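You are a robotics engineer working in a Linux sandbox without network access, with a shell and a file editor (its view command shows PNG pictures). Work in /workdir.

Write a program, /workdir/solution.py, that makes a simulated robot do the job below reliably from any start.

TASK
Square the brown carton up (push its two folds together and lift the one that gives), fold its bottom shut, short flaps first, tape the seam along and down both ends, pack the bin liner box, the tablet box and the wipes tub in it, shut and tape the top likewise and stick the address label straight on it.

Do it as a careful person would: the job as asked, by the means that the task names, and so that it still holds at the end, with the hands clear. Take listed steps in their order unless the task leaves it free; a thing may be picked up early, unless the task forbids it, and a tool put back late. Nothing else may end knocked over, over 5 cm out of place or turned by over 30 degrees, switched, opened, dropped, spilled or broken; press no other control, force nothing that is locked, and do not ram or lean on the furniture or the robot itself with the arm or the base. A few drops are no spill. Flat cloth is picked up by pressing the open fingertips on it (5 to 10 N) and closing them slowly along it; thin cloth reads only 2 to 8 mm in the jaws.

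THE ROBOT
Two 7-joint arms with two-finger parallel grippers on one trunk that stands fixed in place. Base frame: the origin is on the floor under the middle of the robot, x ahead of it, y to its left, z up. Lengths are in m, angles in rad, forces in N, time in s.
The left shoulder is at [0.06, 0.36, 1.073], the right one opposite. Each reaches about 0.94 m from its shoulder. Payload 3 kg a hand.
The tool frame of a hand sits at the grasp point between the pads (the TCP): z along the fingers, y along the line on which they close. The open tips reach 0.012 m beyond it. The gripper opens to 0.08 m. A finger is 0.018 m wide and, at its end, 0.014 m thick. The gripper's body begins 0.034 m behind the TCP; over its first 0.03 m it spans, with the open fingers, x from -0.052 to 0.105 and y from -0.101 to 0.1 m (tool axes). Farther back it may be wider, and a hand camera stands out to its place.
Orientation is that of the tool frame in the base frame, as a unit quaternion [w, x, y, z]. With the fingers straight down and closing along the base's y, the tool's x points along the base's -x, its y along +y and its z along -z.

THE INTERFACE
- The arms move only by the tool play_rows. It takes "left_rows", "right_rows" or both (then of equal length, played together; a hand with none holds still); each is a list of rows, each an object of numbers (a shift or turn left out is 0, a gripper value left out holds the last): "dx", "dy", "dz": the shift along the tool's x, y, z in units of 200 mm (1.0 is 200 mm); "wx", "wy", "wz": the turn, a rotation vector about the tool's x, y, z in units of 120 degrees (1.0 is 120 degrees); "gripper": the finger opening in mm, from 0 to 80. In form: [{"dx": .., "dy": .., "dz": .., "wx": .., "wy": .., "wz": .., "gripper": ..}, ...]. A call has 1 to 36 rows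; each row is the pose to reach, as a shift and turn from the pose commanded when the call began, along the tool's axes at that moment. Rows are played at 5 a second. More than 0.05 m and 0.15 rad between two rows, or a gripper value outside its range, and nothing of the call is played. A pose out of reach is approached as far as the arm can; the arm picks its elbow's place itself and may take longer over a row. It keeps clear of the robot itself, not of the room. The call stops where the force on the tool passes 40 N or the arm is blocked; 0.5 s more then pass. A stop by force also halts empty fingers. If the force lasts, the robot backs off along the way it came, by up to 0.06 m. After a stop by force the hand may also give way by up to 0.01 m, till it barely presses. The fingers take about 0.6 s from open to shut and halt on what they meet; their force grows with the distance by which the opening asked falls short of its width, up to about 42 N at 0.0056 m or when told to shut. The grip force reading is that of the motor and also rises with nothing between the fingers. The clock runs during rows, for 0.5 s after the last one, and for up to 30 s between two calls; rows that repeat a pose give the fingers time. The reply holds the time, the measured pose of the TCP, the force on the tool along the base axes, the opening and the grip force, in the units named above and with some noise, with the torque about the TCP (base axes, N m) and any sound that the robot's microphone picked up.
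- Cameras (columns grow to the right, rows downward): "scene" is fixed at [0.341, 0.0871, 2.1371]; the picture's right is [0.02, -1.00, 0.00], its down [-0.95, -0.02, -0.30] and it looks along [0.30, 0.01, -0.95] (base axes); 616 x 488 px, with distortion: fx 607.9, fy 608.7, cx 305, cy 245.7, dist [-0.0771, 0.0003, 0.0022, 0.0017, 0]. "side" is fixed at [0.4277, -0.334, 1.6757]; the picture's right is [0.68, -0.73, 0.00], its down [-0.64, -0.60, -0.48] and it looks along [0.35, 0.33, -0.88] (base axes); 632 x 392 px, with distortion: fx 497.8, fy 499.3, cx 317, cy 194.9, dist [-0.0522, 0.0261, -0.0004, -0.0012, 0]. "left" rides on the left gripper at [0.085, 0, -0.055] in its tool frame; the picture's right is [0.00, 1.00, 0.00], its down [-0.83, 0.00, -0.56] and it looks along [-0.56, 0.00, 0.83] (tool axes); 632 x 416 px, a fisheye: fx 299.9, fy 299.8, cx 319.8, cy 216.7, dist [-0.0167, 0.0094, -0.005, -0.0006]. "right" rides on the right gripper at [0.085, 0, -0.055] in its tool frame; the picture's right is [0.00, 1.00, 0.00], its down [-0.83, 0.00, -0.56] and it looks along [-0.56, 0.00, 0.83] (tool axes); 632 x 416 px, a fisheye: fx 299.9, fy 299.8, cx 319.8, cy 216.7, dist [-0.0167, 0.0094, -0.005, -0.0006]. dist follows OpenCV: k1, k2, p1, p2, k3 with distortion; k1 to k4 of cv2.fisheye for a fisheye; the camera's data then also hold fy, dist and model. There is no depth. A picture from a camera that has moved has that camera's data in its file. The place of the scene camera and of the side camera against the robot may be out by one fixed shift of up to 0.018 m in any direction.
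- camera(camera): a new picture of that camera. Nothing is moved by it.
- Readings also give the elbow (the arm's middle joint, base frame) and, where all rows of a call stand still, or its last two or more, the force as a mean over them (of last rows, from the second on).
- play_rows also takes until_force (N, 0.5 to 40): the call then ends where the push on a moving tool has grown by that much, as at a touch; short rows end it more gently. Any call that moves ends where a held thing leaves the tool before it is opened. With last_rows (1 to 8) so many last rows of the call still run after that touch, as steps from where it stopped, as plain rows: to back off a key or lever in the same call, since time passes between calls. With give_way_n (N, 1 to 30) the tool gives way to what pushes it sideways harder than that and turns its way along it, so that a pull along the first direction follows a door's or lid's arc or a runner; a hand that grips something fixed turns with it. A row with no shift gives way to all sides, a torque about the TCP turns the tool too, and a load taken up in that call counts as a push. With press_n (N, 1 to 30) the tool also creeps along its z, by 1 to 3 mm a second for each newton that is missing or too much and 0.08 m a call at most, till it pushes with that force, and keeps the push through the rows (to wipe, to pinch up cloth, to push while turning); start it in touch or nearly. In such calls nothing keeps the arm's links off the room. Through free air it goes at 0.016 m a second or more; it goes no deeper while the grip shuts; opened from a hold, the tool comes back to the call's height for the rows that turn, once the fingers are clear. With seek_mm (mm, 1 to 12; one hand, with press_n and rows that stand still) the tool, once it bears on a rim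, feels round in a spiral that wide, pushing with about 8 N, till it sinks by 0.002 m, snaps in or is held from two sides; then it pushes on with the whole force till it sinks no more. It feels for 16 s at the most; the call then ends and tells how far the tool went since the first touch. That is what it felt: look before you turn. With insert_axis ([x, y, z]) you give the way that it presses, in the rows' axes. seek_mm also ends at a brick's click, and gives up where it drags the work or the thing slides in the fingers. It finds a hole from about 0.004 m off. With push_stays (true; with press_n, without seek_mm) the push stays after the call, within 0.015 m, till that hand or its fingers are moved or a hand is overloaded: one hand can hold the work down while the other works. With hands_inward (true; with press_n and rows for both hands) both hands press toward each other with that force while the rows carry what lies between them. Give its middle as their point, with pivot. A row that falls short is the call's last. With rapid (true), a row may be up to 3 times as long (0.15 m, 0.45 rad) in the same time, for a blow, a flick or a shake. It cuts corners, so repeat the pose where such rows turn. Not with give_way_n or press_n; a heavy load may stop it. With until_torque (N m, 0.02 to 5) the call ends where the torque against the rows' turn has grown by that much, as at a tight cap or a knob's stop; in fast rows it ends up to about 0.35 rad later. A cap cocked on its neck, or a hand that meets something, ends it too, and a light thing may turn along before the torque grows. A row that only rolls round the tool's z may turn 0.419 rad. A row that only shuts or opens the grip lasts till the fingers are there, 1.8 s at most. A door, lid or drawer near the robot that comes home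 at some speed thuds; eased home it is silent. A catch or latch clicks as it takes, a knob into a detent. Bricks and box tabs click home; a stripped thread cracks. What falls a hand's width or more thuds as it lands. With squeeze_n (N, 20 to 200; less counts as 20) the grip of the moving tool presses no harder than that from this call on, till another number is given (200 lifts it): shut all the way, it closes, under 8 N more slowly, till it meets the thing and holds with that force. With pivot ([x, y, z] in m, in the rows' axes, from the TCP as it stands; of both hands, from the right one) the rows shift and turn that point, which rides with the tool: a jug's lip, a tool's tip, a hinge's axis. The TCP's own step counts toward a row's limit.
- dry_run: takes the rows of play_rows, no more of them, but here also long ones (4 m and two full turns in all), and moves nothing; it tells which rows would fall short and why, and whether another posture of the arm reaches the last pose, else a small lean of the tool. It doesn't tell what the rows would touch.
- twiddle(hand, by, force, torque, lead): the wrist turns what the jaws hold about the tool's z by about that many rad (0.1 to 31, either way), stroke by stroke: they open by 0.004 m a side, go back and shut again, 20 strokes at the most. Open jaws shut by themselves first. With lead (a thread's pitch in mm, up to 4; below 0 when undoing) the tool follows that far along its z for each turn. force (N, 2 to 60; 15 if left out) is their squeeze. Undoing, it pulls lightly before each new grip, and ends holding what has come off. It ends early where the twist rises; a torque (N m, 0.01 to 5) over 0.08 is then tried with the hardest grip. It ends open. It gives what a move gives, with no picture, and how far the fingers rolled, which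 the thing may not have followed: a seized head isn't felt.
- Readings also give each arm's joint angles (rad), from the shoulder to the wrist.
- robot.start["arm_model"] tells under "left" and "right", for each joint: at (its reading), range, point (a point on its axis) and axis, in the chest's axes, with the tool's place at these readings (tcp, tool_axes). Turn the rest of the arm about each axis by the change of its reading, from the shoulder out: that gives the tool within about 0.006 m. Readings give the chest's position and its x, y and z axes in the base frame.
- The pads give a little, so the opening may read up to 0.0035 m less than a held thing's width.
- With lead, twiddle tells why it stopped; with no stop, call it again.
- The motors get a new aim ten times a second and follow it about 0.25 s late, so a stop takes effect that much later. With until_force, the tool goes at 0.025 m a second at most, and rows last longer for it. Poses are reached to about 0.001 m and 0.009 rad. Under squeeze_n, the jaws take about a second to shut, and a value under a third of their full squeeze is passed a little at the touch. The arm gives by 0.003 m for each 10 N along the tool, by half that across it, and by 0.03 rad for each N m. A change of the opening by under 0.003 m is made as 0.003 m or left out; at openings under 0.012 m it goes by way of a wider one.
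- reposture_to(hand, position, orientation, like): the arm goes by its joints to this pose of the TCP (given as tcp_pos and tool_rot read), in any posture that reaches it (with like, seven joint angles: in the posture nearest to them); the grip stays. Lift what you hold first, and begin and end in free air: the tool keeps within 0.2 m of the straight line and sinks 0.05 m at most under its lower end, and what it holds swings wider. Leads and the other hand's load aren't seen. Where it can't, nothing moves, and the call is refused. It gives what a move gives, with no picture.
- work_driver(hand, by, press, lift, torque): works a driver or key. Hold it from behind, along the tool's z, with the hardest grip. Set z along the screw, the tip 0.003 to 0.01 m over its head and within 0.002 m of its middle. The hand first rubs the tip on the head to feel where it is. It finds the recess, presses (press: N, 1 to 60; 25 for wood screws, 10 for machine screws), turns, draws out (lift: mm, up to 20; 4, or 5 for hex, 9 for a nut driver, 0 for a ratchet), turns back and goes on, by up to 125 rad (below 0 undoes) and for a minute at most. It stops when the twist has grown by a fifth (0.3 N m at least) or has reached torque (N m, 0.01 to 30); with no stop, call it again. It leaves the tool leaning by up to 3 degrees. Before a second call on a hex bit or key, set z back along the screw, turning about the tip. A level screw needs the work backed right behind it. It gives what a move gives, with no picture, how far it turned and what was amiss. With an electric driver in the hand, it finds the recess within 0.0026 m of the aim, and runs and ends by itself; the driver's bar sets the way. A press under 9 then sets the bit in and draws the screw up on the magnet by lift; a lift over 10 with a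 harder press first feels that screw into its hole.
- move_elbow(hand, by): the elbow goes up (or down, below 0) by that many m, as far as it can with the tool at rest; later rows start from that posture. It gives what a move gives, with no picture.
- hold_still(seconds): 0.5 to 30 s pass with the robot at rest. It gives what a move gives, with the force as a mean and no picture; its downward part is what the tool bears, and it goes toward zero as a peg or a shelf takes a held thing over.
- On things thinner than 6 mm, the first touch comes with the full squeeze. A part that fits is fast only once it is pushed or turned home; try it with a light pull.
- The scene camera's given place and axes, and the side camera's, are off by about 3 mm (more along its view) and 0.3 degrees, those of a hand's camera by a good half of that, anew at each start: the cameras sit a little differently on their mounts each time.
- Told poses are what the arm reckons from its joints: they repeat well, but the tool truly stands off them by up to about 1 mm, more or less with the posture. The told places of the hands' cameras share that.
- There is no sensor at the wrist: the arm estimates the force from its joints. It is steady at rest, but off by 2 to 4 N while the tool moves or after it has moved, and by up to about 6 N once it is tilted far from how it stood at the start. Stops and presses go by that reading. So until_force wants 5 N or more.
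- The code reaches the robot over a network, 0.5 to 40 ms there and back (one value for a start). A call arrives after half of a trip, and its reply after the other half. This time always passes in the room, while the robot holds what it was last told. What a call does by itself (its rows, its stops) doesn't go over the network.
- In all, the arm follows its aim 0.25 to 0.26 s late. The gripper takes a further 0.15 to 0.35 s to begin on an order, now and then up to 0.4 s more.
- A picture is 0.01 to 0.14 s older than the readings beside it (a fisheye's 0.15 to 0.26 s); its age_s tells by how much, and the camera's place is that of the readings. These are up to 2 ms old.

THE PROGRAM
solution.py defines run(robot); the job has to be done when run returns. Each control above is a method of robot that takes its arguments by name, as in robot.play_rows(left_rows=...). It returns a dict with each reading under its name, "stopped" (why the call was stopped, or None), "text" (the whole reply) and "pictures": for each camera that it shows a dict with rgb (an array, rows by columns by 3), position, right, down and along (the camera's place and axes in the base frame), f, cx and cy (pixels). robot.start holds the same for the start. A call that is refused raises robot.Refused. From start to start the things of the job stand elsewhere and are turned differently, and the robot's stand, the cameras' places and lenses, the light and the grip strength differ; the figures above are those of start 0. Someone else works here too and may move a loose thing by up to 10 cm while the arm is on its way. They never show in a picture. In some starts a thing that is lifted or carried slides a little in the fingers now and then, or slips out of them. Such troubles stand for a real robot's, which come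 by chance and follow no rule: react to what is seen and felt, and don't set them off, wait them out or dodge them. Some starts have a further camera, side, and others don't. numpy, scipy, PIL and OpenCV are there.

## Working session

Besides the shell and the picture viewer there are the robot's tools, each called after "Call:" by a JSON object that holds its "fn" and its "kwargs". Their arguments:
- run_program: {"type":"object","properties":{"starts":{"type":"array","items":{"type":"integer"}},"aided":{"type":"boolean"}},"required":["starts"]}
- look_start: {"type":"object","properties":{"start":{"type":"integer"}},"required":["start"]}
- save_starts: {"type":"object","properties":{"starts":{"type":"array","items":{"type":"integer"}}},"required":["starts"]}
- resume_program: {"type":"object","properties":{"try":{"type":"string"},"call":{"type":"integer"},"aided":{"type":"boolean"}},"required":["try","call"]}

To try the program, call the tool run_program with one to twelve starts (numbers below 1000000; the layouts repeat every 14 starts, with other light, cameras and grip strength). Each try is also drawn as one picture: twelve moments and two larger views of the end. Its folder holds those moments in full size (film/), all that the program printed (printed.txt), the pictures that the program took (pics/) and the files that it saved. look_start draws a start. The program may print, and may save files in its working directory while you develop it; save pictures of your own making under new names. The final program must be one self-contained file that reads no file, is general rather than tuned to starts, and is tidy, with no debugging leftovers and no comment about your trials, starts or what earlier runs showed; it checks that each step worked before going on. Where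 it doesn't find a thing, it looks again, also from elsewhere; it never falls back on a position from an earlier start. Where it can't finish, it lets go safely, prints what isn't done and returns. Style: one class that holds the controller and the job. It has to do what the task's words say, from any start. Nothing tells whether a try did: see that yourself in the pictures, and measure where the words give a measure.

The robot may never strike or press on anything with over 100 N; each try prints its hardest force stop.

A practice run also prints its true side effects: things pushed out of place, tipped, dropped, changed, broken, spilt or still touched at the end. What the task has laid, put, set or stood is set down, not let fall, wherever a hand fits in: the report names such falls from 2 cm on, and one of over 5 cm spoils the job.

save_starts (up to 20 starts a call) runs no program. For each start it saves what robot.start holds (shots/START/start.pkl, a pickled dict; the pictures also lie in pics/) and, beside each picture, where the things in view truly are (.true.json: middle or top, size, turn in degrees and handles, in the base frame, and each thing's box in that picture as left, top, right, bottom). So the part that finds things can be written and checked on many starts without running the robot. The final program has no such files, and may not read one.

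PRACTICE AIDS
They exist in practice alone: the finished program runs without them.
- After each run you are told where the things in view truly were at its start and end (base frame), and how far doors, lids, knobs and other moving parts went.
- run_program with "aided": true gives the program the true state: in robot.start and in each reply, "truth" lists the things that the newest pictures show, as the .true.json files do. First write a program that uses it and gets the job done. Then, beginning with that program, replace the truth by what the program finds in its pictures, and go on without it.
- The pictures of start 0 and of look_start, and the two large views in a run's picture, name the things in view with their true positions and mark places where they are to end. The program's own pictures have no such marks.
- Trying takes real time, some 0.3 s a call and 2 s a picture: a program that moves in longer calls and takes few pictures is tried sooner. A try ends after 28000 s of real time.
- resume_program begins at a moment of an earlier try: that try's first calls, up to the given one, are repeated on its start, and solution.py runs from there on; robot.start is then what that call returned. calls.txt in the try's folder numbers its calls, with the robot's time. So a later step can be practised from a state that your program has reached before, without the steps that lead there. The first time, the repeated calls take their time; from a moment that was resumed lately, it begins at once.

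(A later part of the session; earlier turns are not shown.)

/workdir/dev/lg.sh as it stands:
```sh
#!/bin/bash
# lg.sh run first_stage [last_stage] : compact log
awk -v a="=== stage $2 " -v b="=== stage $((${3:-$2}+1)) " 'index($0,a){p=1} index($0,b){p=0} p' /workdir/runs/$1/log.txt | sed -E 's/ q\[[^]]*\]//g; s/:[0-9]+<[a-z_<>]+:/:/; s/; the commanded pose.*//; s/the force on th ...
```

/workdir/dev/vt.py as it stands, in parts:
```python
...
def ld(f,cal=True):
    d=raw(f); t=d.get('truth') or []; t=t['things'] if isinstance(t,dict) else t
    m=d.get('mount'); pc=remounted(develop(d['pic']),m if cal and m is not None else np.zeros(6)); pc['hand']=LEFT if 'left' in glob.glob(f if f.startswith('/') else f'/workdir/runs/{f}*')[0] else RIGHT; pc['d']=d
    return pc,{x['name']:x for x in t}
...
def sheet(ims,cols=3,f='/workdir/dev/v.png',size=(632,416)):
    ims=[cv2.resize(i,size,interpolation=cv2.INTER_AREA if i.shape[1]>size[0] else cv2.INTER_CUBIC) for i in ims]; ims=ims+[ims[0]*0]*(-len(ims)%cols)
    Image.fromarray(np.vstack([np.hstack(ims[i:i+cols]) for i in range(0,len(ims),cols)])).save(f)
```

Call:
{"fn": "run_program", "kwargs": {"starts": [79,80,81,82,83,84,85,86,87,88], "aided": true}}

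```text
start 79: the program ran to its end; ended at 903 s after 376 calls; force stops 0; side effects: none; picture: runs/080_start79/film.png
truly, at the start (base frame, m): brown carton middle [0.732, -0.021, 0.752], turned -92.0 degrees; bin liner box middle [0.76, 0.286, 0.772], turned -50.0 degrees; brown carton inside top [0.688, -0.019, 0.828], turned -92.0 degrees; tablet box middle [0.76, 0.159, 0.775], turned 72.0 degrees; wipes tub middle [0.586, 0.172, 0.785], turned -101.0 degrees; address label middle [0.935, 0.221, 0.825], turned -111.0 degrees; brown carton back bottom flap middle [0.637, -0.167, 0.761], turned to 0.0 degrees (shut 90.0, open 0.0); brown carton front bottom flap middle [0.644, -0.017, 0.752], turned to 0.0 degrees (shut 90.0, open 0.0); brown carton back wall middle [0.726, -0.171, 0.761], turned to 178.0 degrees (shut 90.0, open 0.0); brown carton left bottom flap middle [0.649, 0.017, 0.758], turned to 0.0 degrees (shut 90.0, open 0.0); brown carton left wall middle [0.734, 0.014, 0.758], turned to 2.0 degrees (shut 90.0, open 0.0); brown carton back top flap middle [0.815, -0.175, 0.761], turned to 0.0 degrees (shut 90.0, open 0.0)
truly, at the end (base frame, m): brown carton middle [0.666, -0.131, 0.802], turned -177.0 degrees; bin liner box middle [0.601, -0.071, 0.78], turned 93.0 degrees; brown carton inside top [0.662, -0.055, 0.758], turned -177.0 degrees; tablet box middle [0.675, -0.083, 0.778], turned 92.0 degrees; wipes tub middle [0.663, -0.014, 0.789], turned -8.0 degrees; address label middle [0.654, -0.019, 0.855], turned -87.0 degrees; brown carton back top flap middle [0.659, -0.016, 0.853], turned to 90.2 degrees (shut 90.0, open 0.0); brown carton front top flap middle [0.664, -0.093, 0.853], turned to 90.2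 degrees (shut 90.0, open 0.0); brown carton back wall middle [0.658, 0.022, 0.802], turned to 90.4 degrees (shut 90.0, open 0.0); brown carton left top flap middle [0.735, -0.051, 0.849], turned to 89.9 degrees (shut 90.0, open 0.0); brown carton right top flap middle [0.588, -0.058, 0.849], turned to 89.9 degrees (shut 90.0, open 0.0); brown carton right wall middle [0.55, -0.059, 0.802], turned to 89.6 degrees (shut 90.0, open 0.0); brown carton left wall middle [0.773, -0.049, 0.802], turned to 89.6 degrees (shut 90.0, open 0.0); brown carton back bottom flap middle [0.659, -0.016, 0.752], turned to 90.0 degrees (shut 90.0, open 0.0); brown carton front bottom flap middle [0.664, -0.093, 0.752], turned to 90.0 degrees (shut 90.0, open 0.0); brown carton left bottom flap middle [0.735, -0.051, 0.755], turned to 89.7 degrees (shut 90.0, open 0.0)
truly, parts that move: brown carton back bottom flap turns from 90 (shut) to 0 (open) degrees: 0 at the start, -74.1 to 90.3 on the way, 90 at the end; brown carton front bottom flap turns from 90 (shut) to 0 (open) degrees: 0 at the start, -74.8 to 90.3 on the way, 90 at the end; brown carton back wall turns from 90 (shut) to 0 (open) degrees: 178 at the start, 45.8 to 178 on the way, 90.4 at the end; brown carton left bottom flap turns from 90 (shut) to 0 (open) degrees: 0 at the start, 0 to 106.8 on the way, 89.7 at the end; brown carton left wall turns from 90 (shut) to 0 (open) degrees: 2 at the start, 2 to 134.2 on the way, 89.6 at the end; brown carton back top flap turns from 90 (shut) to 0 (open) degrees: 0 at the start, -74.5 to 90.3 on the way, 90.2 at the end; brown carton left top flap turns from 90 (shut) to 0 (open) degrees: 0 at the start, 0 to 108 on the way, 89.9 at the end; brown carton front top flap turns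 from 90 (shut) to 0 (open) degrees: 0 at the start, -74.2 to 90.3 on the way, 90.2 at the end
The carton is packed, taped and labelled.

start 80: the program ran to its end; ended at 1175 s after 511 calls; force stops 0; side effects: none; picture: runs/080_start80/film.png
truly, at the start (base frame, m): brown carton middle [0.668, -0.026, 0.752], turned -93.0 degrees; bin liner box middle [0.742, 0.334, 0.772], turned -53.0 degrees; brown carton inside top [0.623, -0.024, 0.828], turned -93.0 degrees; tablet box middle [0.717, 0.171, 0.775], turned -47.0 degrees; wipes tub middle [0.622, 0.192, 0.785], turned -139.0 degrees; address label middle [0.851, 0.253, 0.825], turned -91.0 degrees; brown carton back wall middle [0.66, -0.176, 0.761], turned to 178.0 degrees (shut 90.0, open 0.0); brown carton back bottom flap middle [0.571, -0.171, 0.761], turned to 0.0 degrees (shut 90.0, open 0.0); brown carton back top flap middle [0.748, -0.181, 0.761], turned to 0.0 degrees (shut 90.0, open 0.0); brown carton front bottom flap middle [0.579, -0.022, 0.752], turned to 0.0 degrees (shut 90.0, open 0.0); brown carton left wall middle [0.67, 0.009, 0.758], turned to 2.0 degrees (shut 90.0, open 0.0); brown carton left bottom flap middle [0.585, 0.013, 0.758], turned to 0.0 degrees (shut 90.0, open 0.0); brown carton front top flap middle [0.756, -0.031, 0.752], turned to 0.0 degrees (shut 90.0, open 0.0); brown carton left top flap middle [0.754, 0.004, 0.758], turned to 0.0 degrees (shut 90.0, open 0.0); red tape gun middle [0.778, -0.41, 0.779], turned -1.0 degrees; label feeder middle [0.877, 0.253, 0.787], turned -91.0 degrees
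truly, at the end (base frame, m): brown carton middle [0.667, -0.137, 0.802], turned -179.0 degrees; bin liner box middle [0.601, -0.071, 0.78], turned 91.0 degrees; brown carton inside top [0.665, -0.06, 0.758], turned -179.0 degrees; tablet box middle [0.676, -0.09, 0.778], turned 91.0 degrees; wipes tub middle [0.663, -0.02, 0.789], turned -45.0 degrees; address label middle [0.656, -0.025, 0.855], turned -88.0 degrees; brown carton back top flap middle [0.664, -0.021, 0.853], turned to 90.2 degrees (shut 90.0, open 0.0); brown carton front top flap middle [0.666, -0.099, 0.853], turned to 90.2 degrees (shut 90.0, open 0.0); brown carton back wall middle [0.663, 0.017, 0.802], turned to 90.4 degrees (shut 90.0, open 0.0); brown carton left top flap middle [0.739, -0.059, 0.849], turned to 89.9 degrees (shut 90.0, open 0.0); brown carton right top flap middle [0.591, -0.061, 0.849], turned to 89.9 degrees (shut 90.0, open 0.0); brown carton right wall middle [0.553, -0.062, 0.802], turned to 89.6 degrees (shut 90.0, open 0.0); brown carton left wall middle [0.777, -0.057, 0.802], turned to 89.6 degrees (shut 90.0, open 0.0); brown carton front bottom flap middle [0.666, -0.099, 0.752], turned to 90.0 degrees (shut 90.0, open 0.0); brown carton back bottom flap middle [0.664, -0.021, 0.752], turned to 90.0 degrees (shut 90.0, open 0.0); brown carton left bottom flap middle [0.739, -0.059, 0.755], turned to 89.7 degrees (shut 90.0, open 0.0)
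truly, parts that move: brown carton back wall turns from 90 (shut) to 0 (open) degrees: 178 at the start, 45.4 to 178 on the way, 90.4 at the end; brown carton back bottom flap turns from 90 (shut) to 0 (open) degrees: 0 at the start, -74.1 to 90.3 on the way, 90 at the end; brown carton back top flap turns from 90 (shut) to 0 (open) degrees: 0 at the start, -73.3 to 90.3 on the way, 90.2 at the end; brown carton front bottom flap turns from 90 (shut) to 0 (open) degrees: 0 at the start, -74.4 to 90.3 on the way, 90 at the end; brown carton left wall turns from 90 (shut) to 0 (open) degrees: 2 at the start, 2 to 134.6 on the way, 89.6 at the end; brown carton left bottom flap turns from 90 (shut) to 0 (open) degrees: 0 at the start, 0 to 107.4 on the way, 89.7 at the end; brown carton front top flap turns from 90 (shut) to 0 (open) degrees: 0 at the start, -74.4 to 90.3 on the way, 90.2 at the end; brown carton left top flap turns from 90 (shut) to 0 (open) degrees: 0 at the start, 0 to 107.7 on the way, 89.9 at the end
trouble in taping the bottom : the arm was stopped: stopped in row 33 (right hand): the held thing left the tool; the commanded pose is now t
trouble in taping the top : the arm was stopped: stopped in row 9 (right hand): the held thing left the tool; the commanded pose is now th
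trouble in taping the top : the tape gun is caught at the far edge
The carton is packed, taped and labelled.

start 81: the program ran to its end; ended at 879 s after 366 calls; force stops 0; side effects: none; picture: runs/080_start81/film.png
truly, at the start (base frame, m): brown carton middle [0.683, 0.019, 0.752], turned -90.0 degrees; bin liner box middle [0.695, 0.217, 0.772], turned -25.0 degrees; brown carton inside top [0.639, 0.019, 0.828], turned -90.0 degrees; tablet box middle [0.757, 0.425, 0.775], turned -90.0 degrees; wipes tub middle [0.592, 0.198, 0.785], turned 127.0 degrees; address label middle [0.875, 0.31, 0.825], turned -90.0 degrees; brown carton back bottom flap middle [0.594, -0.131, 0.761], turned to 0.0 degrees (shut 90.0, open 0.0); brown carton back wall middle [0.683, -0.131, 0.761], turned to 178.0 degrees (shut 90.0, open 0.0); brown carton left bottom flap middle [0.599, 0.054, 0.758], turned to 0.0 degrees (shut 90.0, open 0.0); brown carton front bottom flap middle [0.595, 0.019, 0.752], turned to 0.0 degrees (shut 90.0, open 0.0); brown carton back top flap middle [0.771, -0.132, 0.761], turned to 0.0 degrees (shut 90.0, open 0.0); brown carton left wall middle [0.684, 0.054, 0.758], turned to 2.0 degrees (shut 90.0, open 0.0); red tape gun middle [0.749, -0.386, 0.779], turned 10.0 degrees
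truly, at the end (base frame, m): brown carton middle [0.668, -0.157, 0.802], turned -178.0 degrees; bin liner box middle [0.6, -0.093, 0.78], turned 92.0 degrees; brown carton inside top [0.665, -0.08, 0.758], turned -178.0 degrees; tablet box middle [0.674, -0.106, 0.779], turned -88.0 degrees; wipes tub middle [0.657, -0.04, 0.789], turned -139.0 degrees; address label middle [0.654, -0.044, 0.855], turned -86.0 degrees; brown carton front top flap middle [0.667, -0.119, 0.853], turned to 89.9 degrees (shut 90.0, open 0.0); brown carton back top flap middle [0.659, -0.042, 0.853], turned to 90.0 degrees (shut 90.0, open 0.0); brown carton back wall middle [0.658, -0.003, 0.803], turned to 92.0 degrees (shut 90.0, open 0.0); brown carton right top flap middle [0.589, -0.081, 0.85], turned to 89.7 degrees (shut 90.0, open 0.0); brown carton left top flap middle [0.737, -0.079, 0.85], turned to 89.7 degrees (shut 90.0, open 0.0); red tape gun middle [0.751, -0.382, 0.779], turned 11.0 degrees; brown carton right wall middle [0.551, -0.083, 0.803], turned to 88.0 degrees (shut 90.0, open 0.0); brown carton left wall middle [0.775, -0.076, 0.803], turned to 88.0 degrees (shut 90.0, open 0.0); brown carton front bottom flap middle [0.667, -0.118, 0.752], turned to 89.8 degrees (shut 90.0, open 0.0); brown carton back bottom flap middle [0.659, -0.041, 0.752], turned to 89.8 degrees (shut 90.0, open 0.0)
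truly, parts that move: brown carton back bottom flap turns from 90 (shut) to 0 (open) degrees: 0 at the start, -73.9 to 90.3 on the way, 89.8 at the end; brown carton back wall turns from 90 (shut) to 0 (open) degrees: 178 at the start, 45.4 to 178 on the way, 92 at the end; brown carton left bottom flap turns from 90 (shut) to 0 (open) degrees: 0 at the start, -0.9 to 107.8 on the way, 89.7 at the end; brown carton front bottom flap turns from 90 (shut) to 0 (open) degrees: 0 at the start, -75.3 to 90 on the way, 89.8 at the end; brown carton back top flap turns from 90 (shut) to 0 (open) degrees: 0 at the start, -74.4 to 90.3 on the way, 90 at the end; brown carton left wall turns from 90 (shut) to 0 (open) degrees: 2 at the start, 2 to 134.6 on the way, 88 at the end; brown carton left top flap turns from 90 (shut) to 0 (open) degrees: 0 at the start, 0 to 109 on the way, 89.7 at the end; brown carton front top flap turns from 90 (shut) to 0 (open) degrees: 0 at the start, -76.3 to 90 on the way, 89.9 at the end
The carton is packed, taped and labelled.

start 82: the program ran to its end; ended at 904 s after 376 calls; force stops 0; side effects: none; picture: runs/080_start82/film.png
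truly, at the start (base frame, m): brown carton middle [0.688, 0.049, 0.752], turned -94.0 degrees; bin liner box middle [0.84, 0.413, 0.772], turned -102.0 degrees; brown carton inside top [0.643, 0.052, 0.828], turned -94.0 degrees; tablet box middle [0.767, 0.232, 0.775], turned -97.0 degrees; wipes tub middle [0.627, 0.227, 0.785], turned -112.0 degrees; address label middle [0.917, 0.241, 0.825], turned -97.0 degrees; brown carton left bottom flap middle [0.605, 0.09, 0.758], turned to 0.0 degrees (shut 90.0, open 0.0); brown carton left wall middle [0.69, 0.084, 0.758], turned to 2.0 degrees (shut 90.0, open 0.0); brown carton back bottom flap middle [0.589, -0.094, 0.761], turned to 0.0 degrees (shut 90.0, open 0.0); brown carton right bottom flap middle [0.59, -0.129, 0.754], turned to -0.0 degrees (shut 90.0, open 0.0); brown carton front bottom flap middle [0.599, 0.055, 0.752], turned to 0.0 degrees (shut 90.0, open 0.0); brown carton left top flap middle [0.775, 0.079, 0.758], turned to 0.0 degrees (shut 90.0, open 0.0); label feeder middle [0.943, 0.238, 0.787], turned -97.0 degrees; brown carton back wall middle [0.677, -0.1, 0.761], turned to 178.0 degrees (shut 90.0, open 0.0); brown carton right wall middle [0.675, -0.135, 0.754], turned to 2.0 degrees (shut 90.0, open 0.0); brown carton front top flap middle [0.776, 0.043, 0.752], turned to 0.0 degrees (shut 90.0, open 0.0)
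truly, at the end (base frame, m): brown carton middle [0.665, -0.137, 0.802], turned -179.0 degrees; bin liner box middle [0.601, -0.075, 0.78], turned 92.0 degrees; brown carton inside top [0.663, -0.06, 0.758], turned -179.0 degrees; tablet box middle [0.675, -0.09, 0.778], turned -88.0 degrees; wipes tub middle [0.661, -0.02, 0.789], turned -21.0 degrees; address label middle [0.655, -0.026, 0.855], turned -88.0 degrees; brown carton back top flap middle [0.661, -0.021, 0.853], turned to 90.2 degrees (shut 90.0, open 0.0); brown carton front top flap middle [0.664, -0.099, 0.853], turned to 90.2 degrees (shut 90.0, open 0.0); brown carton back wall middle [0.66, 0.017, 0.802], turned to 90.8 degrees (shut 90.0, open 0.0); brown carton left top flap middle [0.736, -0.058, 0.849], turned to 89.9 degrees (shut 90.0, open 0.0); brown carton right top flap middle [0.589, -0.061, 0.849], turned to 89.9 degrees (shut 90.0, open 0.0); brown carton right wall middle [0.551, -0.063, 0.802], turned to 89.2 degrees (shut 90.0, open 0.0); brown carton left wall middle [0.774, -0.057, 0.802], turned to 89.2 degrees (shut 90.0, open 0.0); brown carton back bottom flap middle [0.661, -0.021, 0.752], turned to 90.0 degrees (shut 90.0, open 0.0); brown carton front bottom flap middle [0.664, -0.099, 0.752], turned to 90.0 degrees (shut 90.0, open 0.0); red tape gun middle [0.792, -0.38, 0.779], turned 8.0 degrees
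truly, parts that move: brown carton left bottom flap turns from 90 (shut) to 0 (open) degrees: 0 at the start, 0 to 107.3 on the way, 89.7 at the end; brown carton left wall turns from 90 (shut) to 0 (open) degrees: 2 at the start, 2 to 134 on the way, 89.2 at the end; brown carton back bottom flap turns from 90 (shut) to 0 (open) degrees: 0 at the start, -76.4 to 90.3 on the way, 90 at the end; brown carton right bottom flap turns from 90 (shut) to 0 (open) degrees: -0 at the start, -0 to 107.8 on the way, 89.7 at the end; brown carton front bottom flap turns from 90 (shut) to 0 (open) degrees: 0 at the start, -75.1 to 90.3 on the way, 90 at the end; brown carton left top flap turns from 90 (shut) to 0 (open) degrees: 0 at the start, 0 to 107.5 on the way, 89.9 at the end; brown carton back wall turns from 90 (shut) to 0 (open) degrees: 178 at the start, 46 to 178 on the way, 90.8 at the end; brown carton right wall turns from 90 (shut) to 0 (open) degrees: 2 at the start, 2 to 134 on the way, 89.2 at the end
The carton is packed, taped and labelled.

start 83: the program ran to its end; ended at 1173 s after 505 calls; force stops 0; side effects: none; picture: runs/080_start83/film.png
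truly, at the start (base frame, m): brown carton middle [0.711, -0.105, 0.752], turned -84.0 degrees; bin liner box middle [0.743, 0.15, 0.772], turned 139.0 degrees; brown carton inside top [0.667, -0.11, 0.828], turned -84.0 degrees; tablet box middle [0.583, 0.156, 0.775], turned 70.0 degrees; wipes tub middle [0.654, 0.302, 0.785], turned -14.0 degrees; address label middle [0.953, 0.193, 0.825], turned -68.0 degrees; brown carton back bottom flap middle [0.64, -0.264, 0.761], turned to 0.0 degrees (shut 90.0, open 0.0); brown carton back wall middle [0.728, -0.254, 0.761], turned to 178.0 degrees (shut 90.0, open 0.0); brown carton right bottom flap middle [0.648, -0.298, 0.754], turned to -0.0 degrees (shut 90.0, open 0.0); brown carton right wall middle [0.732, -0.289, 0.754], turned to 2.0 degrees (shut 90.0, open 0.0); brown carton front bottom flap middle [0.623, -0.115, 0.752], turned to 0.0 degrees (shut 90.0, open 0.0); brown carton left bottom flap middle [0.623, -0.08, 0.758], turned to 0.0 degrees (shut 90.0, open 0.0); brown carton left wall middle [0.707, -0.07, 0.758], turned to 2.0 degrees (shut 90.0, open 0.0); brown carton back top flap middle [0.817, -0.244, 0.761], turned to 0.0 degrees (shut 90.0, open 0.0); brown carton front top flap middle [0.8, -0.095, 0.752], turned to 0.0 degrees (shut 90.0, open 0.0); brown carton left top flap middle [0.792, -0.06, 0.758], turned to 0.0 degrees (shut 90.0, open 0.0)
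truly, at the end (base frame, m): brown carton middle [0.666, -0.136, 0.802], turned -179.0 degrees; bin liner box middle [0.601, -0.073, 0.78], turned -88.0 degrees; brown carton inside top [0.664, -0.059, 0.758], turned -179.0 degrees; tablet box middle [0.675, -0.089, 0.778], turned 92.0 degrees; wipes tub middle [0.663, -0.019, 0.789], turned 13.0 degrees; address label middle [0.653, -0.021, 0.855], turned -88.0 degrees; brown carton back top flap middle [0.661, -0.02, 0.853], turned to 90.2 degrees (shut 90.0, open 0.0); brown carton front top flap middle [0.665, -0.097, 0.853], turned to 90.2 degrees (shut 90.0, open 0.0); brown carton back wall middle [0.66, 0.018, 0.802], turned to 90.8 degrees (shut 90.0, open 0.0); brown carton left top flap middle [0.736, -0.057, 0.849], turned to 89.9 degrees (shut 90.0, open 0.0); brown carton right top flap middle [0.589, -0.06, 0.849], turned to 89.9 degrees (shut 90.0, open 0.0); brown carton left wall middle [0.775, -0.056, 0.802], turned to 89.2 degrees (shut 90.0, open 0.0); brown carton right wall middle [0.551, -0.061, 0.802], turned to 89.2 degrees (shut 90.0, open 0.0); brown carton front bottom flap middle [0.665, -0.097, 0.752], turned to 90.0 degrees (shut 90.0, open 0.0); brown carton back bottom flap middle [0.661, -0.02, 0.752], turned to 90.0 degrees (shut 90.0, open 0.0); brown carton left bottom flap middle [0.736, -0.057, 0.755], turned to 89.7 degrees (shut 90.0, open 0.0)
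truly, parts that move: brown carton back bottom flap turns from 90 (shut) to 0 (open) degrees: 0 at the start, -74.7 to 90.3 on the way, 90 at the end; brown carton back wall turns from 90 (shut) to 0 (open) degrees: 178 at the start, 45.7 to 178 on the way, 90.8 at the end; brown carton right bottom flap turns from 90 (shut) to 0 (open) degrees: -0 at the start, -0 to 108.1 on the way, 89.7 at the end; brown carton right wall turns from 90 (shut) to 0 (open) degrees: 2 at the start, 2 to 134.3 on the way, 89.2 at the end; brown carton front bottom flap turns from 90 (shut) to 0 (open) degrees: 0 at the start, -75.7 to 90.3 on the way, 90 at the end; brown carton left bottom flap turns from 90 (shut) to 0 (open) degrees: 0 at the start, 0 to 107.1 on the way, 89.7 at the end; brown carton left wall turns from 90 (shut) to 0 (open) degrees: 2 at the start, 2 to 134.3 on the way, 89.2 at the end; brown carton back top flap turns from 90 (shut) to 0 (open) degrees: 0 at the start, -74.3 to 90.3 on the way, 90.2 at the end
trouble in taping the bottom : the arm was stopped: stopped in row 17 (right hand): the held thing left the tool; the commanded pose is now t
trouble in packing the goods : the arm was stopped: stopped in row 5 (left hand): the held thing left the tool; the commanded pose is now the
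trouble in packing the goods : the arm was stopped: stopped in row 19 (left hand): the held thing left the tool; the commanded pose is now th
trouble in packing the goods : the arm was stopped: stopped in row 11 (left hand): the held thing left the tool; the commanded pose is now th
The carton is packed, taped and labelled.

start 84: the program ran to its end; ended at 962 s after 401 calls; force stops 0; side effects: none; picture: runs/080_start84/film.png
truly, at the start (base frame, m): brown carton middle [0.74, 0.025, 0.752], turned -90.0 degrees; bin liner box middle [0.708, 0.396, 0.772], turned 97.0 degrees; brown carton inside top [0.695, 0.025, 0.828], turned -90.0 degrees; tablet box middle [0.768, 0.261, 0.775], turned -127.0 degrees; wipes tub middle [0.607, 0.333, 0.785], turned 42.0 degrees; address label middle [0.875, 0.31, 0.825], turned -90.0 degrees; brown carton back bottom flap middle [0.651, -0.125, 0.761], turned to 0.0 degrees (shut 90.0, open 0.0); brown carton back wall middle [0.74, -0.125, 0.761], turned to 178.0 degrees (shut 90.0, open 0.0); brown carton back top flap middle [0.829, -0.125, 0.761], turned to 0.0 degrees (shut 90.0, open 0.0); brown carton front bottom flap middle [0.651, 0.025, 0.752], turned to 0.0 degrees (shut 90.0, open 0.0); brown carton left bottom flap middle [0.655, 0.06, 0.758], turned to 0.0 degrees (shut 90.0, open 0.0); brown carton left wall middle [0.74, 0.06, 0.758], turned to 2.0 degrees (shut 90.0, open 0.0); red tape gun middle [0.749, -0.386, 0.779], turned 10.0 degrees; brown carton front top flap middle [0.829, 0.025, 0.752], turned to 0.0 degrees (shut 90.0, open 0.0); brown carton left top flap middle [0.825, 0.06, 0.758], turned to 0.0 degrees (shut 90.0, open 0.0)
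truly, at the end (base frame, m): brown carton middle [0.668, -0.134, 0.802], turned -179.0 degrees; bin liner box middle [0.602, -0.069, 0.78], turned 91.0 degrees; brown carton inside top [0.666, -0.057, 0.758], turned -179.0 degrees; tablet box middle [0.676, -0.086, 0.778], turned 90.0 degrees; wipes tub middle [0.665, -0.014, 0.789], turned 136.0 degrees; address label middle [0.657, -0.019, 0.855], turned -88.0 degrees; brown carton front top flap middle [0.667, -0.095, 0.853], turned to 90.2 degrees (shut 90.0, open 0.0); brown carton back top flap middle [0.663, -0.018, 0.853], turned to 90.2 degrees (shut 90.0, open 0.0); brown carton back wall middle [0.662, 0.02, 0.802], turned to 91.2 degrees (shut 90.0, open 0.0); brown carton right top flap middle [0.591, -0.058, 0.849], turned to 89.9 degrees (shut 90.0, open 0.0); brown carton left top flap middle [0.738, -0.056, 0.849], turned to 89.9 degrees (shut 90.0, open 0.0); brown carton right wall middle [0.553, -0.059, 0.802], turned to 88.8 degrees (shut 90.0, open 0.0); brown carton front bottom flap middle [0.667, -0.095, 0.752], turned to 90.0 degrees (shut 90.0, open 0.0); brown carton left wall middle [0.777, -0.054, 0.802], turned to 88.8 degrees (shut 90.0, open 0.0); brown carton back bottom flap middle [0.663, -0.018, 0.752], turned to 90.0 degrees (shut 90.0, open 0.0); red tape gun middle [0.752, -0.383, 0.779], turned 11.0 degrees
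truly, parts that move: brown carton back bottom flap turns from 90 (shut) to 0 (open) degrees: 0 at the start, -74.8 to 90.3 on the way, 90 at the end; brown carton back wall turns from 90 (shut) to 0 (open) degrees: 178 at the start, 45.4 to 178 on the way, 91.2 at the end; brown carton back top flap turns from 90 (shut) to 0 (open) degrees: 0 at the start, -73.7 to 90.3 on the way, 90.2 at the end; brown carton front bottom flap turns from 90 (shut) to 0 (open) degrees: 0 at the start, -75.4 to 90.3 on the way, 90 at the end; brown carton left bottom flap turns from 90 (shut) to 0 (open) degrees: 0 at the start, 0 to 106.9 on the way, 89.7 at the end; brown carton left wall turns from 90 (shut) to 0 (open) degrees: 2 at the start, 2 to 134.6 on the way, 88.8 at the end; brown carton front top flap turns from 90 (shut) to 0 (open) degrees: 0 at the start, -73.7 to 90.3 on the way, 90.2 at the end; brown carton left top flap turns from 90 (shut) to 0 (open) degrees: 0 at the start, 0 to 107.2 on the way, 89.9 at the end
trouble in taping the top : the arm was stopped: stopped in row 9 (right hand): the held thing left the tool; the commanded pose is now th
The carton is packed, taped and labelled.

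start 85: the program ran to its end; ended at 2119 s after 900 calls; force stops 0; side effects: none; picture: runs/080_start85/film.png
truly, at the start (base frame, m): brown carton middle [0.74, 0.025, 0.752], turned -90.0 degrees; bin liner box middle [0.655, 0.329, 0.772], turned 119.0 degrees; brown carton inside top [0.695, 0.025, 0.828], turned -90.0 degrees; tablet box middle [0.798, 0.194, 0.775], turned -126.0 degrees; wipes tub middle [0.719, 0.227, 0.785], turned 177.0 degrees; address label middle [0.875, 0.31, 0.825], turned -90.0 degrees; brown carton back bottom flap middle [0.651, -0.125, 0.761], turned to 0.0 degrees (shut 90.0, open 0.0); brown carton right bottom flap middle [0.655, -0.16, 0.754], turned to -0.0 degrees (shut 90.0, open 0.0); brown carton back wall middle [0.74, -0.125, 0.761], turned to 178.0 degrees (shut 90.0, open 0.0); brown carton right wall middle [0.74, -0.161, 0.754], turned to 2.0 degrees (shut 90.0, open 0.0); brown carton front bottom flap middle [0.651, 0.025, 0.752], turned to 0.0 degrees (shut 90.0, open 0.0); brown carton left bottom flap middle [0.655, 0.06, 0.758], turned to 0.0 degrees (shut 90.0, open 0.0); brown carton left wall middle [0.74, 0.06, 0.758], turned to 2.0 degrees (shut 90.0, open 0.0); brown carton back top flap middle [0.829, -0.125, 0.761], turned to 0.0 degrees (shut 90.0, open 0.0); brown carton right top flap middle [0.825, -0.16, 0.754], turned to -0.0 degrees (shut 90.0, open 0.0); red tape gun middle [0.749, -0.386, 0.779], turned 10.0 degrees
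truly, at the end (base frame, m): brown carton middle [0.665, -0.169, 0.802], turned -180.0 degrees; bin liner box middle [0.599, -0.105, 0.78], turned -89.0 degrees; brown carton inside top [0.665, -0.092, 0.758], turned -180.0 degrees; tablet box middle [0.673, -0.121, 0.778], turned -90.0 degrees; wipes tub middle [0.66, -0.053, 0.789], turned -94.0 degrees; address label middle [0.655, -0.055, 0.855], turned -89.0 degrees; brown carton back top flap middle [0.658, -0.053, 0.853], turned to 90.2 degrees (shut 90.0, open 0.0); brown carton front top flap middle [0.665, -0.13, 0.853], turned to 90.2 degrees (shut 90.0, open 0.0); brown carton back wall middle [0.658, -0.015, 0.802], turned to 92.6 degrees (shut 90.0, open 0.0); brown carton right top flap middle [0.588, -0.091, 0.849], turned to 89.9 degrees (shut 90.0, open 0.0); brown carton left top flap middle [0.735, -0.093, 0.849], turned to 89.9 degrees (shut 90.0, open 0.0); red tape gun middle [0.751, -0.384, 0.779], turned 11.0 degrees; brown carton right wall middle [0.55, -0.093, 0.802], turned to 87.4 degrees (shut 90.0, open 0.0); brown carton back bottom flap middle [0.658, -0.053, 0.752], turned to 90.0 degrees (shut 90.0, open 0.0); brown carton left wall middle [0.774, -0.091, 0.802], turned to 87.4 degrees (shut 90.0, open 0.0); brown carton front bottom flap middle [0.665, -0.13, 0.752], turned to 90.0 degrees (shut 90.0, open 0.0)
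truly, parts that move: brown carton back bottom flap turns from 90 (shut) to 0 (open) degrees: 0 at the start, -74.1 to 90.3 on the way, 90 at the end; brown carton right bottom flap turns from 90 (shut) to 0 (open) degrees: -0 at the start, -0 to 107.8 on the way, 89.7 at the end; brown carton back wall turns from 90 (shut) to 0 (open) degrees: 178 at the start, 45.7 to 178 on the way, 92.6 at the end; brown carton right wall turns from 90 (shut) to 0 (open) degrees: 2 at the start, 2 to 134.3 on the way, 87.4 at the end; brown carton front bottom flap turns from 90 (shut) to 0 (open) degrees: 0 at the start, -73.7 to 90.3 on the way, 90 at the end; brown carton left bottom flap turns from 90 (shut) to 0 (open) degrees: 0 at the start, -0.5 to 106.4 on the way, 89.7 at the end; brown carton left wall turns from 90 (shut) to 0 (open) degrees: 2 at the start, 2 to 134.3 on the way, 87.4 at the end; brown carton back top flap turns from 90 (shut) to 0 (open) degrees: 0 at the start, -74.1 to 90.3 on the way, 90.2 at the end
trouble in taping the bottom : the tape doesn't lie along the seam and down both ends
trouble in taping the bottom : the tape doesn't lie along the seam and down both ends
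trouble in taping the bottom : the tape doesn't lie along the seam and down both ends
The carton is packed, taped and labelled.

start 86: the program ran to its end; ended at 936 s after 390 calls; force stops 0; side effects: none; picture: runs/080_start86/film.png
truly, at the start (base frame, m): brown carton middle [0.668, -0.035, 0.752], turned -60.0 degrees; bin liner box middle [0.729, 0.339, 0.772], turned 157.0 degrees; brown carton inside top [0.629, -0.057, 0.828], turned -60.0 degrees; tablet box middle [0.764, 0.22, 0.775], turned -75.0 degrees; wipes tub middle [0.843, 0.211, 0.785], turned 99.0 degrees; address label middle [0.853, 0.32, 0.825], turned -87.0 degrees; brown carton front bottom flap middle [0.591, -0.079, 0.752], turned to 0.0 degrees (shut 90.0, open 0.0); brown carton left bottom flap middle [0.577, -0.046, 0.758], turned to 0.0 degrees (shut 90.0, open 0.0); brown carton back bottom flap middle [0.665, -0.209, 0.761], turned to 0.0 degrees (shut 90.0, open 0.0); brown carton left wall middle [0.65, -0.004, 0.758], turned to 2.0 degrees (shut 90.0, open 0.0); brown carton right bottom flap middle [0.686, -0.237, 0.754], turned to -0.0 degrees (shut 90.0, open 0.0); brown carton back wall middle [0.743, -0.165, 0.761], turned to 178.0 degrees (shut 90.0, open 0.0); brown carton right wall middle [0.76, -0.195, 0.754], turned to 2.0 degrees (shut 90.0, open 0.0); brown carton left top flap middle [0.724, 0.038, 0.758], turned to 0.0 degrees (shut 90.0, open 0.0); brown carton front top flap middle [0.745, 0.01, 0.752], turned to 0.0 degrees (shut 90.0, open 0.0); brown carton back top flap middle [0.82, -0.12, 0.761], turned to 0.0 degrees (shut 90.0, open 0.0)
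truly, at the end (base frame, m): brown carton middle [0.668, -0.147, 0.802], turned -178.0 degrees; bin liner box middle [0.602, -0.084, 0.78], turned 93.0 degrees; brown carton inside top [0.665, -0.07, 0.758], turned -178.0 degrees; tablet box middle [0.677, -0.097, 0.778], turned 92.0 degrees; wipes tub middle [0.661, -0.026, 0.789], turned -169.0 degrees; address label middle [0.656, -0.032, 0.855], turned -88.0 degrees; brown carton back top flap middle [0.661, -0.032, 0.853], turned to 90.2 degrees (shut 90.0, open 0.0); brown carton front top flap middle [0.667, -0.109, 0.853], turned to 90.2 degrees (shut 90.0, open 0.0); brown carton back wall middle [0.66, 0.006, 0.802], turned to 91.0 degrees (shut 90.0, open 0.0); brown carton right top flap middle [0.59, -0.073, 0.849], turned to 89.9 degrees (shut 90.0, open 0.0); brown carton left top flap middle [0.738, -0.068, 0.849], turned to 89.9 degrees (shut 90.0, open 0.0); brown carton right wall middle [0.552, -0.075, 0.802], turned to 89.0 degrees (shut 90.0, open 0.0); brown carton left wall middle [0.776, -0.066, 0.802], turned to 89.0 degrees (shut 90.0, open 0.0); brown carton back bottom flap middle [0.661, -0.032, 0.752], turned to 90.0 degrees (shut 90.0, open 0.0); brown carton front bottom flap middle [0.667, -0.109, 0.752], turned to 90.0 degrees (shut 90.0, open 0.0); brown carton right bottom flap middle [0.59, -0.073, 0.755], turned to 89.7 degrees (shut 90.0, open 0.0)
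truly, parts that move: brown carton front bottom flap turns from 90 (shut) to 0 (open) degrees: 0 at the start, -75.3 to 90.3 on the way, 90 at the end; brown carton left bottom flap turns from 90 (shut) to 0 (open) degrees: 0 at the start, 0 to 107 on the way, 89.7 at the end; brown carton back bottom flap turns from 90 (shut) to 0 (open) degrees: 0 at the start, -74.7 to 90.3 on the way, 90 at the end; brown carton left wall turns from 90 (shut) to 0 (open) degrees: 2 at the start, 2 to 134.6 on the way, 89 at the end; brown carton right bottom flap turns from 90 (shut) to 0 (open) degrees: -0 at the start, -0 to 107.6 on the way, 89.7 at the end; brown carton back wall turns from 90 (shut) to 0 (open) degrees: 178 at the start, 45.4 to 178 on the way, 91 at the end; brown carton right wall turns from 90 (shut) to 0 (open) degrees: 2 at the start, 2 to 134.6 on the way, 89 at the end; brown carton left top flap turns from 90 (shut) to 0 (open) degrees: 0 at the start, 0 to 107.4 on the way, 89.9 at the end
The carton is packed, taped and labelled.

start 87: the program ran to its end; ended at 1033 s after 433 calls; force stops 0; side effects: none; picture: runs/080_start87/film.png
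truly, at the start (base frame, m): brown carton middle [0.652, -0.002, 0.752], turned 74.0 degrees; bin liner box middle [0.676, 0.429, 0.772], turned -156.0 degrees; brown carton inside top [0.695, -0.014, 0.828], turned 74.0 degrees; tablet box middle [0.818, 0.35, 0.775], turned 46.0 degrees; wipes tub middle [0.628, 0.339, 0.785], turned -97.0 degrees; address label middle [0.928, 0.32, 0.825], turned -101.0 degrees; brown carton left bottom flap middle [0.724, -0.059, 0.758], turned to 0.0 degrees (shut 90.0, open 0.0); brown carton left wall middle [0.642, -0.036, 0.758], turned to 2.0 degrees (shut 90.0, open 0.0); brown carton front bottom flap middle [0.737, -0.026, 0.752], turned to 0.0 degrees (shut 90.0, open 0.0); brown carton left top flap middle [0.561, -0.012, 0.758], turned to 0.0 degrees (shut 90.0, open 0.0); brown carton front top flap middle [0.567, 0.023, 0.752], turned to 0.0 degrees (shut 90.0, open 0.0); brown carton back bottom flap middle [0.779, 0.118, 0.761], turned to 0.0 degrees (shut 90.0, open 0.0); brown carton back wall middle [0.693, 0.142, 0.761], turned to 178.0 degrees (shut 90.0, open 0.0); brown carton back top flap middle [0.608, 0.167, 0.761], turned to 0.0 degrees (shut 90.0, open 0.0); leaflet middle [1.006, -0.011, 0.883], turned -103.0 degrees; red tape gun middle [0.815, -0.422, 0.779], turned 33.0 degrees
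truly, at the end (base frame, m): brown carton middle [0.658, 0.024, 0.802], turned 1.0 degrees; bin liner box middle [0.595, -0.065, 0.78], turned -89.0 degrees; brown carton inside top [0.66, -0.053, 0.758], turned 1.0 degrees; tablet box middle [0.672, -0.082, 0.774], turned -89.0 degrees; wipes tub middle [0.664, -0.011, 0.789], turned -7.0 degrees; address label middle [0.654, -0.019, 0.855], turned -90.0 degrees; brown carton front top flap middle [0.659, -0.014, 0.853], turned to 89.4 degrees (shut 90.0, open 0.0); brown carton back top flap middle [0.665, -0.091, 0.853], turned to 89.5 degrees (shut 90.0, open 0.0); brown carton back wall middle [0.666, -0.13, 0.802], turned to 92.0 degrees (shut 90.0, open 0.0); brown carton left top flap middle [0.588, -0.053, 0.849], turned to 89.7 degrees (shut 90.0, open 0.0); brown carton right top flap middle [0.736, -0.053, 0.849], turned to 89.7 degrees (shut 90.0, open 0.0); brown carton left wall middle [0.55, -0.055, 0.802], turned to 88.0 degrees (shut 90.0, open 0.0); brown carton front bottom flap middle [0.659, -0.014, 0.752], turned to 90.0 degrees (shut 90.0, open 0.0); brown carton right wall middle [0.774, -0.051, 0.802], turned to 88.0 degrees (shut 90.0, open 0.0); brown carton back bottom flap middle [0.665, -0.091, 0.752], turned to 90.0 degrees (shut 90.0, open 0.0); brown carton left bottom flap middle [0.588, -0.053, 0.755], turned to 89.7 degrees (shut 90.0, open 0.0)
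truly, parts that move: brown carton left bottom flap turns from 90 (shut) to 0 (open) degrees: 0 at the start, 0 to 106.3 on the way, 89.7 at the end; brown carton left wall turns from 90 (shut) to 0 (open) degrees: 2 at the start, 2 to 134.5 on the way, 88 at the end; brown carton front bottom flap turns from 90 (shut) to 0 (open) degrees: 0 at the start, -74.2 to 90.3 on the way, 90 at the end; brown carton left top flap turns from 90 (shut) to 0 (open) degrees: 0 at the start, 0 to 106.6 on the way, 89.7 at the end; brown carton front top flap turns from 90 (shut) to 0 (open) degrees: 0 at the start, -74.6 to 90.3 on the way, 89.4 at the end; brown carton back bottom flap turns from 90 (shut) to 0 (open) degrees: 0 at the start, -75.1 to 90.3 on the way, 90 at the end; brown carton back wall turns from 90 (shut) to 0 (open) degrees: 178 at the start, 45.5 to 178 on the way, 92 at the end; brown carton back top flap turns from 90 (shut) to 0 (open) degrees: 0 at the start, -74.4 to 89.9 on the way, 89.5 at the end
trouble in packing the goods : the arm was stopped: stopped in row 5 (left hand): the held thing left the tool; the commanded pose is now the
trouble in packing the goods : the arm was stopped: stopped in row 10 (left hand): the held thing left the tool; the commanded pose is now th
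trouble in packing the goods : the arm was stopped: stopped in row 4 (left hand): the held thing left the tool; the commanded pose is now the
The carton is packed, taped and labelled.

start 88: the program ran to its end; ended at 1066 s after 447 calls; force stops 1, the hardest at 42 N; side effects: none; picture: runs/080_start88/film.png
truly, at the start (base frame, m): brown carton middle [0.739, 0.02, 0.752], turned -110.0 degrees; bin liner box middle [0.675, 0.336, 0.772], turned 75.0 degrees; brown carton inside top [0.697, 0.035, 0.828], turned -110.0 degrees; tablet box middle [0.761, 0.21, 0.775], turned -20.0 degrees; wipes tub middle [0.634, 0.221, 0.785], turned -86.0 degrees; address label middle [0.88, 0.338, 0.825], turned -78.0 degrees; brown carton back bottom flap middle [0.604, -0.091, 0.761], turned to 0.0 degrees (shut 90.0, open 0.0); brown carton left bottom flap middle [0.671, 0.082, 0.758], turned to 0.0 degrees (shut 90.0, open 0.0); brown carton right bottom flap middle [0.595, -0.125, 0.754], turned to -0.0 degrees (shut 90.0, open 0.0); brown carton front bottom flap middle [0.655, 0.05, 0.752], turned to 0.0 degrees (shut 90.0, open 0.0); brown carton back wall middle [0.687, -0.121, 0.761], turned to 178.0 degrees (shut 90.0, open 0.0)
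truly, at the end (base frame, m): brown carton middle [0.667, -0.112, 0.802], turned -178.0 degrees; bin liner box middle [0.6, -0.048, 0.78], turned 92.0 degrees; brown carton inside top [0.663, -0.036, 0.758], turned -178.0 degrees; tablet box middle [0.675, -0.061, 0.778], turned -88.0 degrees; wipes tub middle [0.66, 0.007, 0.789], turned 6.0 degrees; address label middle [0.655, 0.003, 0.855], turned -87.0 degrees; brown carton back top flap middle [0.66, 0.003, 0.853], turned to 90.2 degrees (shut 90.0, open 0.0); brown carton front top flap middle [0.665, -0.074, 0.853], turned to 90.2 degrees (shut 90.0, open 0.0); brown carton back wall middle [0.658, 0.041, 0.802], turned to 90.7 degrees (shut 90.0, open 0.0); brown carton right top flap middle [0.589, -0.038, 0.849], turned to 89.9 degrees (shut 90.0, open 0.0); brown carton left top flap middle [0.736, -0.033, 0.849], turned to 89.9 degrees (shut 90.0, open 0.0); brown carton right wall middle [0.551, -0.04, 0.802], turned to 89.3 degrees (shut 90.0, open 0.0); brown carton left wall middle [0.774, -0.031, 0.802], turned to 89.3 degrees (shut 90.0, open 0.0); brown carton back bottom flap middle [0.66, 0.003, 0.752], turned to 90.0 degrees (shut 90.0, open 0.0); brown carton front bottom flap middle [0.665, -0.074, 0.752], turned to 90.0 degrees (shut 90.0, open 0.0); red tape gun middle [0.755, -0.345, 0.779], turned -7.0 degrees
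truly, parts that move: brown carton back bottom flap turns from 90 (shut) to 0 (open) degrees: 0 at the start, -75.1 to 90.3 on the way, 90 at the end; brown carton left bottom flap turns from 90 (shut) to 0 (open) degrees: 0 at the start, 0 to 106.8 on the way, 89.7 at the end; brown carton right bottom flap turns from 90 (shut) to 0 (open) degrees: -0 at the start, -0 to 107.2 on the way, 89.7 at the end; brown carton front bottom flap turns from 90 (shut) to 0 (open) degrees: 0 at the start, -74 to 90.3 on the way, 90 at the end; brown carton back wall turns from 90 (shut) to 0 (open) degrees: 178 at the start, 45 to 178 on the way, 90.7 at the end; brown carton back top flap turns from 90 (shut) to 0 (open) degrees: 0 at the start, -75.7 to 90.3 on the way, 90.2 at the end; brown carton left wall turns from 90 (shut) to 0 (open) degrees: 2 at the start, 2 to 135 on the way, 89.3 at the end; brown carton left top flap turns from 90 (shut) to 0 (open) degrees: 0 at the start, 0 to 107.4 on the way, 89.9 at the end
trouble in taping the bottom : the arm was stopped: stopped in row 15 (right hand): the force on the tool passed its limit at 42 N (the readi
The carton is packed, taped and labelled.
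```

```bash
cd /workdir/dev
grep -E "TAPED|heard|HOLD|TROUBLE" ../runs/080_start85/log.txt | cut -c1-130 | head -50
```

```text
   HOLD [58.0 -1.0 0.8] sc 0.98
     >> heard: rip, rip, rip
     >> heard: rip
     >> heard: rip, rip, rip
     >> heard: rip
     >> heard: snap
   TAPED False [0.29 0.41 0.37 0.31]
   HOLD [57.2 -1.9 1.2] sc 0.97
     >> heard: rip
     >> heard: rip, rip, rip
     >> heard: rip, rip
     >> heard: rip, rip
     >> heard: rip, snap
   TAPED False [0.29 0.39 0.37 0.32]
   HOLD [58.0 -2.2 1.0] sc 0.97
     >> heard: rip, rip, rip
     >> heard: rip
     >> heard: rip
     >> heard: rip, rip, rip
     >> heard: rip, rip
     >> heard: snap
   TAPED False [0.30 0.40 0.37 0.32]
   HOLD [57.3 -2.4 1.0] sc 0.99
     >> heard: rip
     >> heard: rip, rip, rip
     >> heard: rip, rip
     >> heard: rip
     >> heard: rip, snap
!!! TROUBLE the tape doesn't lie along the seam and down both ends
   HOLD [57.2 -2.2 1.4] sc 0.99
     >> heard: rip
     >> heard: rip
     >> heard: rip, rip, rip, rip
     >> heard: rip, rip
     >> heard: rip, snap
   HOLD [58.0 -2.1 1.1] sc 0.97
     >> heard: rip, rip, rip
     >> heard: rip
     >> heard: rip
     >> heard: rip, rip, rip
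     >> heard: rip, rip
     >> heard: snap
   TAPED False [0.30 0.43 0.37 0.32]
   HOLD [58.0 -1.4 0.8] sc 0.97
     >> heard: rip, rip, rip
     >> heard: rip
     >> heard: rip, rip, rip
     >> heard: rip
     >> heard: snap
   TAPED False [0.29 0.36 0.34 0.31]
```

```bash
cd /workdir/dev; ./lg.sh 080_start88 8 | sed -E "s/ T\[[^]]*\]//" | grep -B9 -A3 -m1 TROUBLE | cut -c1-150
```

```text
165 t409 lay_strip:1331  |l [646 5 958] F[-0.3 0.5 0.1] w0.0 g34
166 t410 lay_strip:1331  |l [647 5 944] F[-2.1 2.1 18.7] w0.0 g34
167 t415 run_roller:1294  |l [647 5 944] F[-1.7 1.4 18.9] w0.0 g33 |r [611 -46 1122] F[4.1 -4.9 6.7] w21.8 g42 T[-0.18 0.37 0.18]
     >> heard: rip, rip, rip
168 t418 run_roller:1295  |l [647 5 944] F[-2.2 1.9 19.0] w0.0 g34 |r [438 -45 1067] F[2.6 -6.8 3.0] w21.8 g43 T[-0.28 -0.62 -0.10]
169 t421 run_roller:1298  |l [651 7 944] F[6.5 1.6 12.3] w0.0 g34 |r [366 -41 956] F[-16.0 -4.6 4.5] w24.0 g43 T[0.12 -1.08 -0.22]
     >> heard: rip
170 t424 run_roller:1300  |l [653 9 944] F[0.6 1.8 3.9] w0.0 g33 |r [445 -43 1048] F[0.7 -6.9 -5.6] w22.1 g44 T[-0.04 0.42 -0.11]
     >> stopped in row 15 (right hand): the force on the tool passed its limit at 42 N (the readings are from after the stop)
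!!! TROUBLE the arm was stopped: stopped in row 15 (right hand): the force on the tool passed its limit at 42 N (the readings are from after the stop)
171 t432 put_gun_back:1442  |r [712 -360 809] F[0.0 -1.8 -4.7] w21.8 g43
     >> heard: snap
172 t433 put_gun_back:1442  |r [708 -358 808] F[-0.8 -1.4 -4.4] w21.8 g43
```

```bash
cd /workdir/dev; grep -n -B4 -m2 "TAPED False" ../runs/080_start85/log.txt | grep -E "pic|TAPED" | cut -c1-100; grep -n -B4 -m1 "TAPED True" ../runs/080_start85/log.txt | grep -E "pic|TAPED" | cut -c1-100;  ./lg.sh 080_start85 8 | sed -E "s/ T\[[^]]*\]//; s/\|l [^|]*\|/|/" | grep -m1 -B22 "TAPED False" | grep -E "run_roller|lay_strip|heard|jaws" | cut -c1-120; cat vt.py | head -30
```

```text
217-154 pic right seam_is_taped:1317<tape:1328
219-156 pic right seam_is_taped:1318<tape:1328
221:   TAPED False [0.29 0.41 0.37 0.31]
284-204 pic right seam_is_taped:1317<tape:1328
286-206 pic right seam_is_taped:1318<tape:1328
288:   TAPED False [0.29 0.39 0.37 0.32]
936-684 pic right seam_is_taped:1317<tape:1328
938-686 pic right seam_is_taped:1318<tape:1328
940:   TAPED True [0.28 0.59 0.63 0.31]
138 t354 run_roller:1294  |r [610 -84 1119] F[2.0 1.3 3.6] w21.8 g38 T[0.26 0.07 0.03]
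     >> heard: rip, rip, rip
139 t357 run_roller:1295  |r [440 -83 1066] F[0.5 -0.5 2.6] w21.8 g38 T[0.18 -0.58 0.14]
140 t360 run_roller:1298  |r [369 -82 952] F[-11.3 0.8 -3.5] w21.8 g38 T[0.10 0.59 0.35]
     >> heard: rip
141 t364 run_roller:1300  |r [451 -83 1025] F[-5.8 0.7 -6.0] w22.1 g38 T[0.03 0.70 -0.13]
     >> heard: snap
145 t376 jaws:566  |r [717 -408 781] F[0.4 -0.2 -0.5] w35.9 g0
148 t380 lay_strip:1331  |l [645 -2 1003] F[-1.8 3.4 0.7] w0.0 g29
import sys,pickle,glob,time,json; sys.path.insert(0,'/workdir/dev')
exec(''.join(open(f).read() for f in sorted(glob.glob('/workdir/dev/p/*.py'))))
from PIL import Image
np.set_printoptions(precision=4, suppress=True, linewidth=200)
def raw(f):
    d=pickle.load(open(glob.glob(f if f.startswith('/') else f'/workdir/runs/{f}*')[0],'rb'))
    if 'png' in d: d['pic']['rgb']=cv2.imdecode(d['png'],1)
    return d
def ld(f,cal=True):
    d=raw(f); t=d.get('truth') or []; t=t['things'] if isinstance(t,dict) else t
    m=d.get('mount'); pc=remounted(develop(d['pic']),m if cal and m is not None else np.zeros(6)); pc['hand']=LEFT if 'left' in glob.glob(f if f.startswith('/') else f'/workdir/runs/{f}*')[0] else RIGHT; pc['d']=d
    return pc,{x['name']:x for x in t}
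def overlay(pc,mask,solids):
    im=pc['rgb'].copy()
    if mask is not None:
        e=cv2.morphologyEx(mask.astype(np.uint8),cv2.MORPH_GRADIENT,np.ones((2,2)))>0; im[e]=(0,255,255)
    if solids is not None:
        g=np.argwhere(np.ones(im.shape[:2]))[:,::-1]; m=miss(pc,rays(pc,g),solids).reshape(im.shape[:2]); im[np.abs(m)<0.5]=(255,0,255)
    im[~pc['free']]//=2
    return im
def sheet(ims,cols=3,f='/workdir/dev/v.png',size=(632,416)):
    ims=[cv2.resize(i,size,interpolation=cv2.INTER_AREA if i.shape[1]>size[0] else cv2.INTER_CUBIC) for i in ims]; ims=ims+[ims[0]*0]*(-len(ims)%cols)
    Image.fromarray(np.vstack([np.hstack(ims[i:i+cols]) for i in range(0,len(ims),cols)])).save(f)
```

```bash
cd /workdir/dev; cat > /tmp/v.py <<'EOF'
from vt import *
ims=[ld(f'080_start85/c{n}')[0]['rgb'][0:300,116:516] for n in ('154','204','684','156')]
sheet(ims,2,size=(600,450))
EOF
PYTHONPATH=. python3 /tmp/v.py
```

```text
Traceback (most recent call last):
  File "/tmp/v.py", line 1, in <module>
    from vt import *
  File "/workdir/dev/vt.py", line 2, in <module>
    exec(''.join(open(f).read() for f in sorted(glob.glob('/workdir/dev/p/*.py'))))
    ~~~~^^^^^^^^^^^^^^^^^^^^^^^^^^^^^^^^^^^^^^^^^^^^^^^^^^^^^^^^^^^^^^^^^^^^^^^^^^^
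  File "<string>", line 8, in <module>
ModuleNotFoundError: No module named 'cv2'
```

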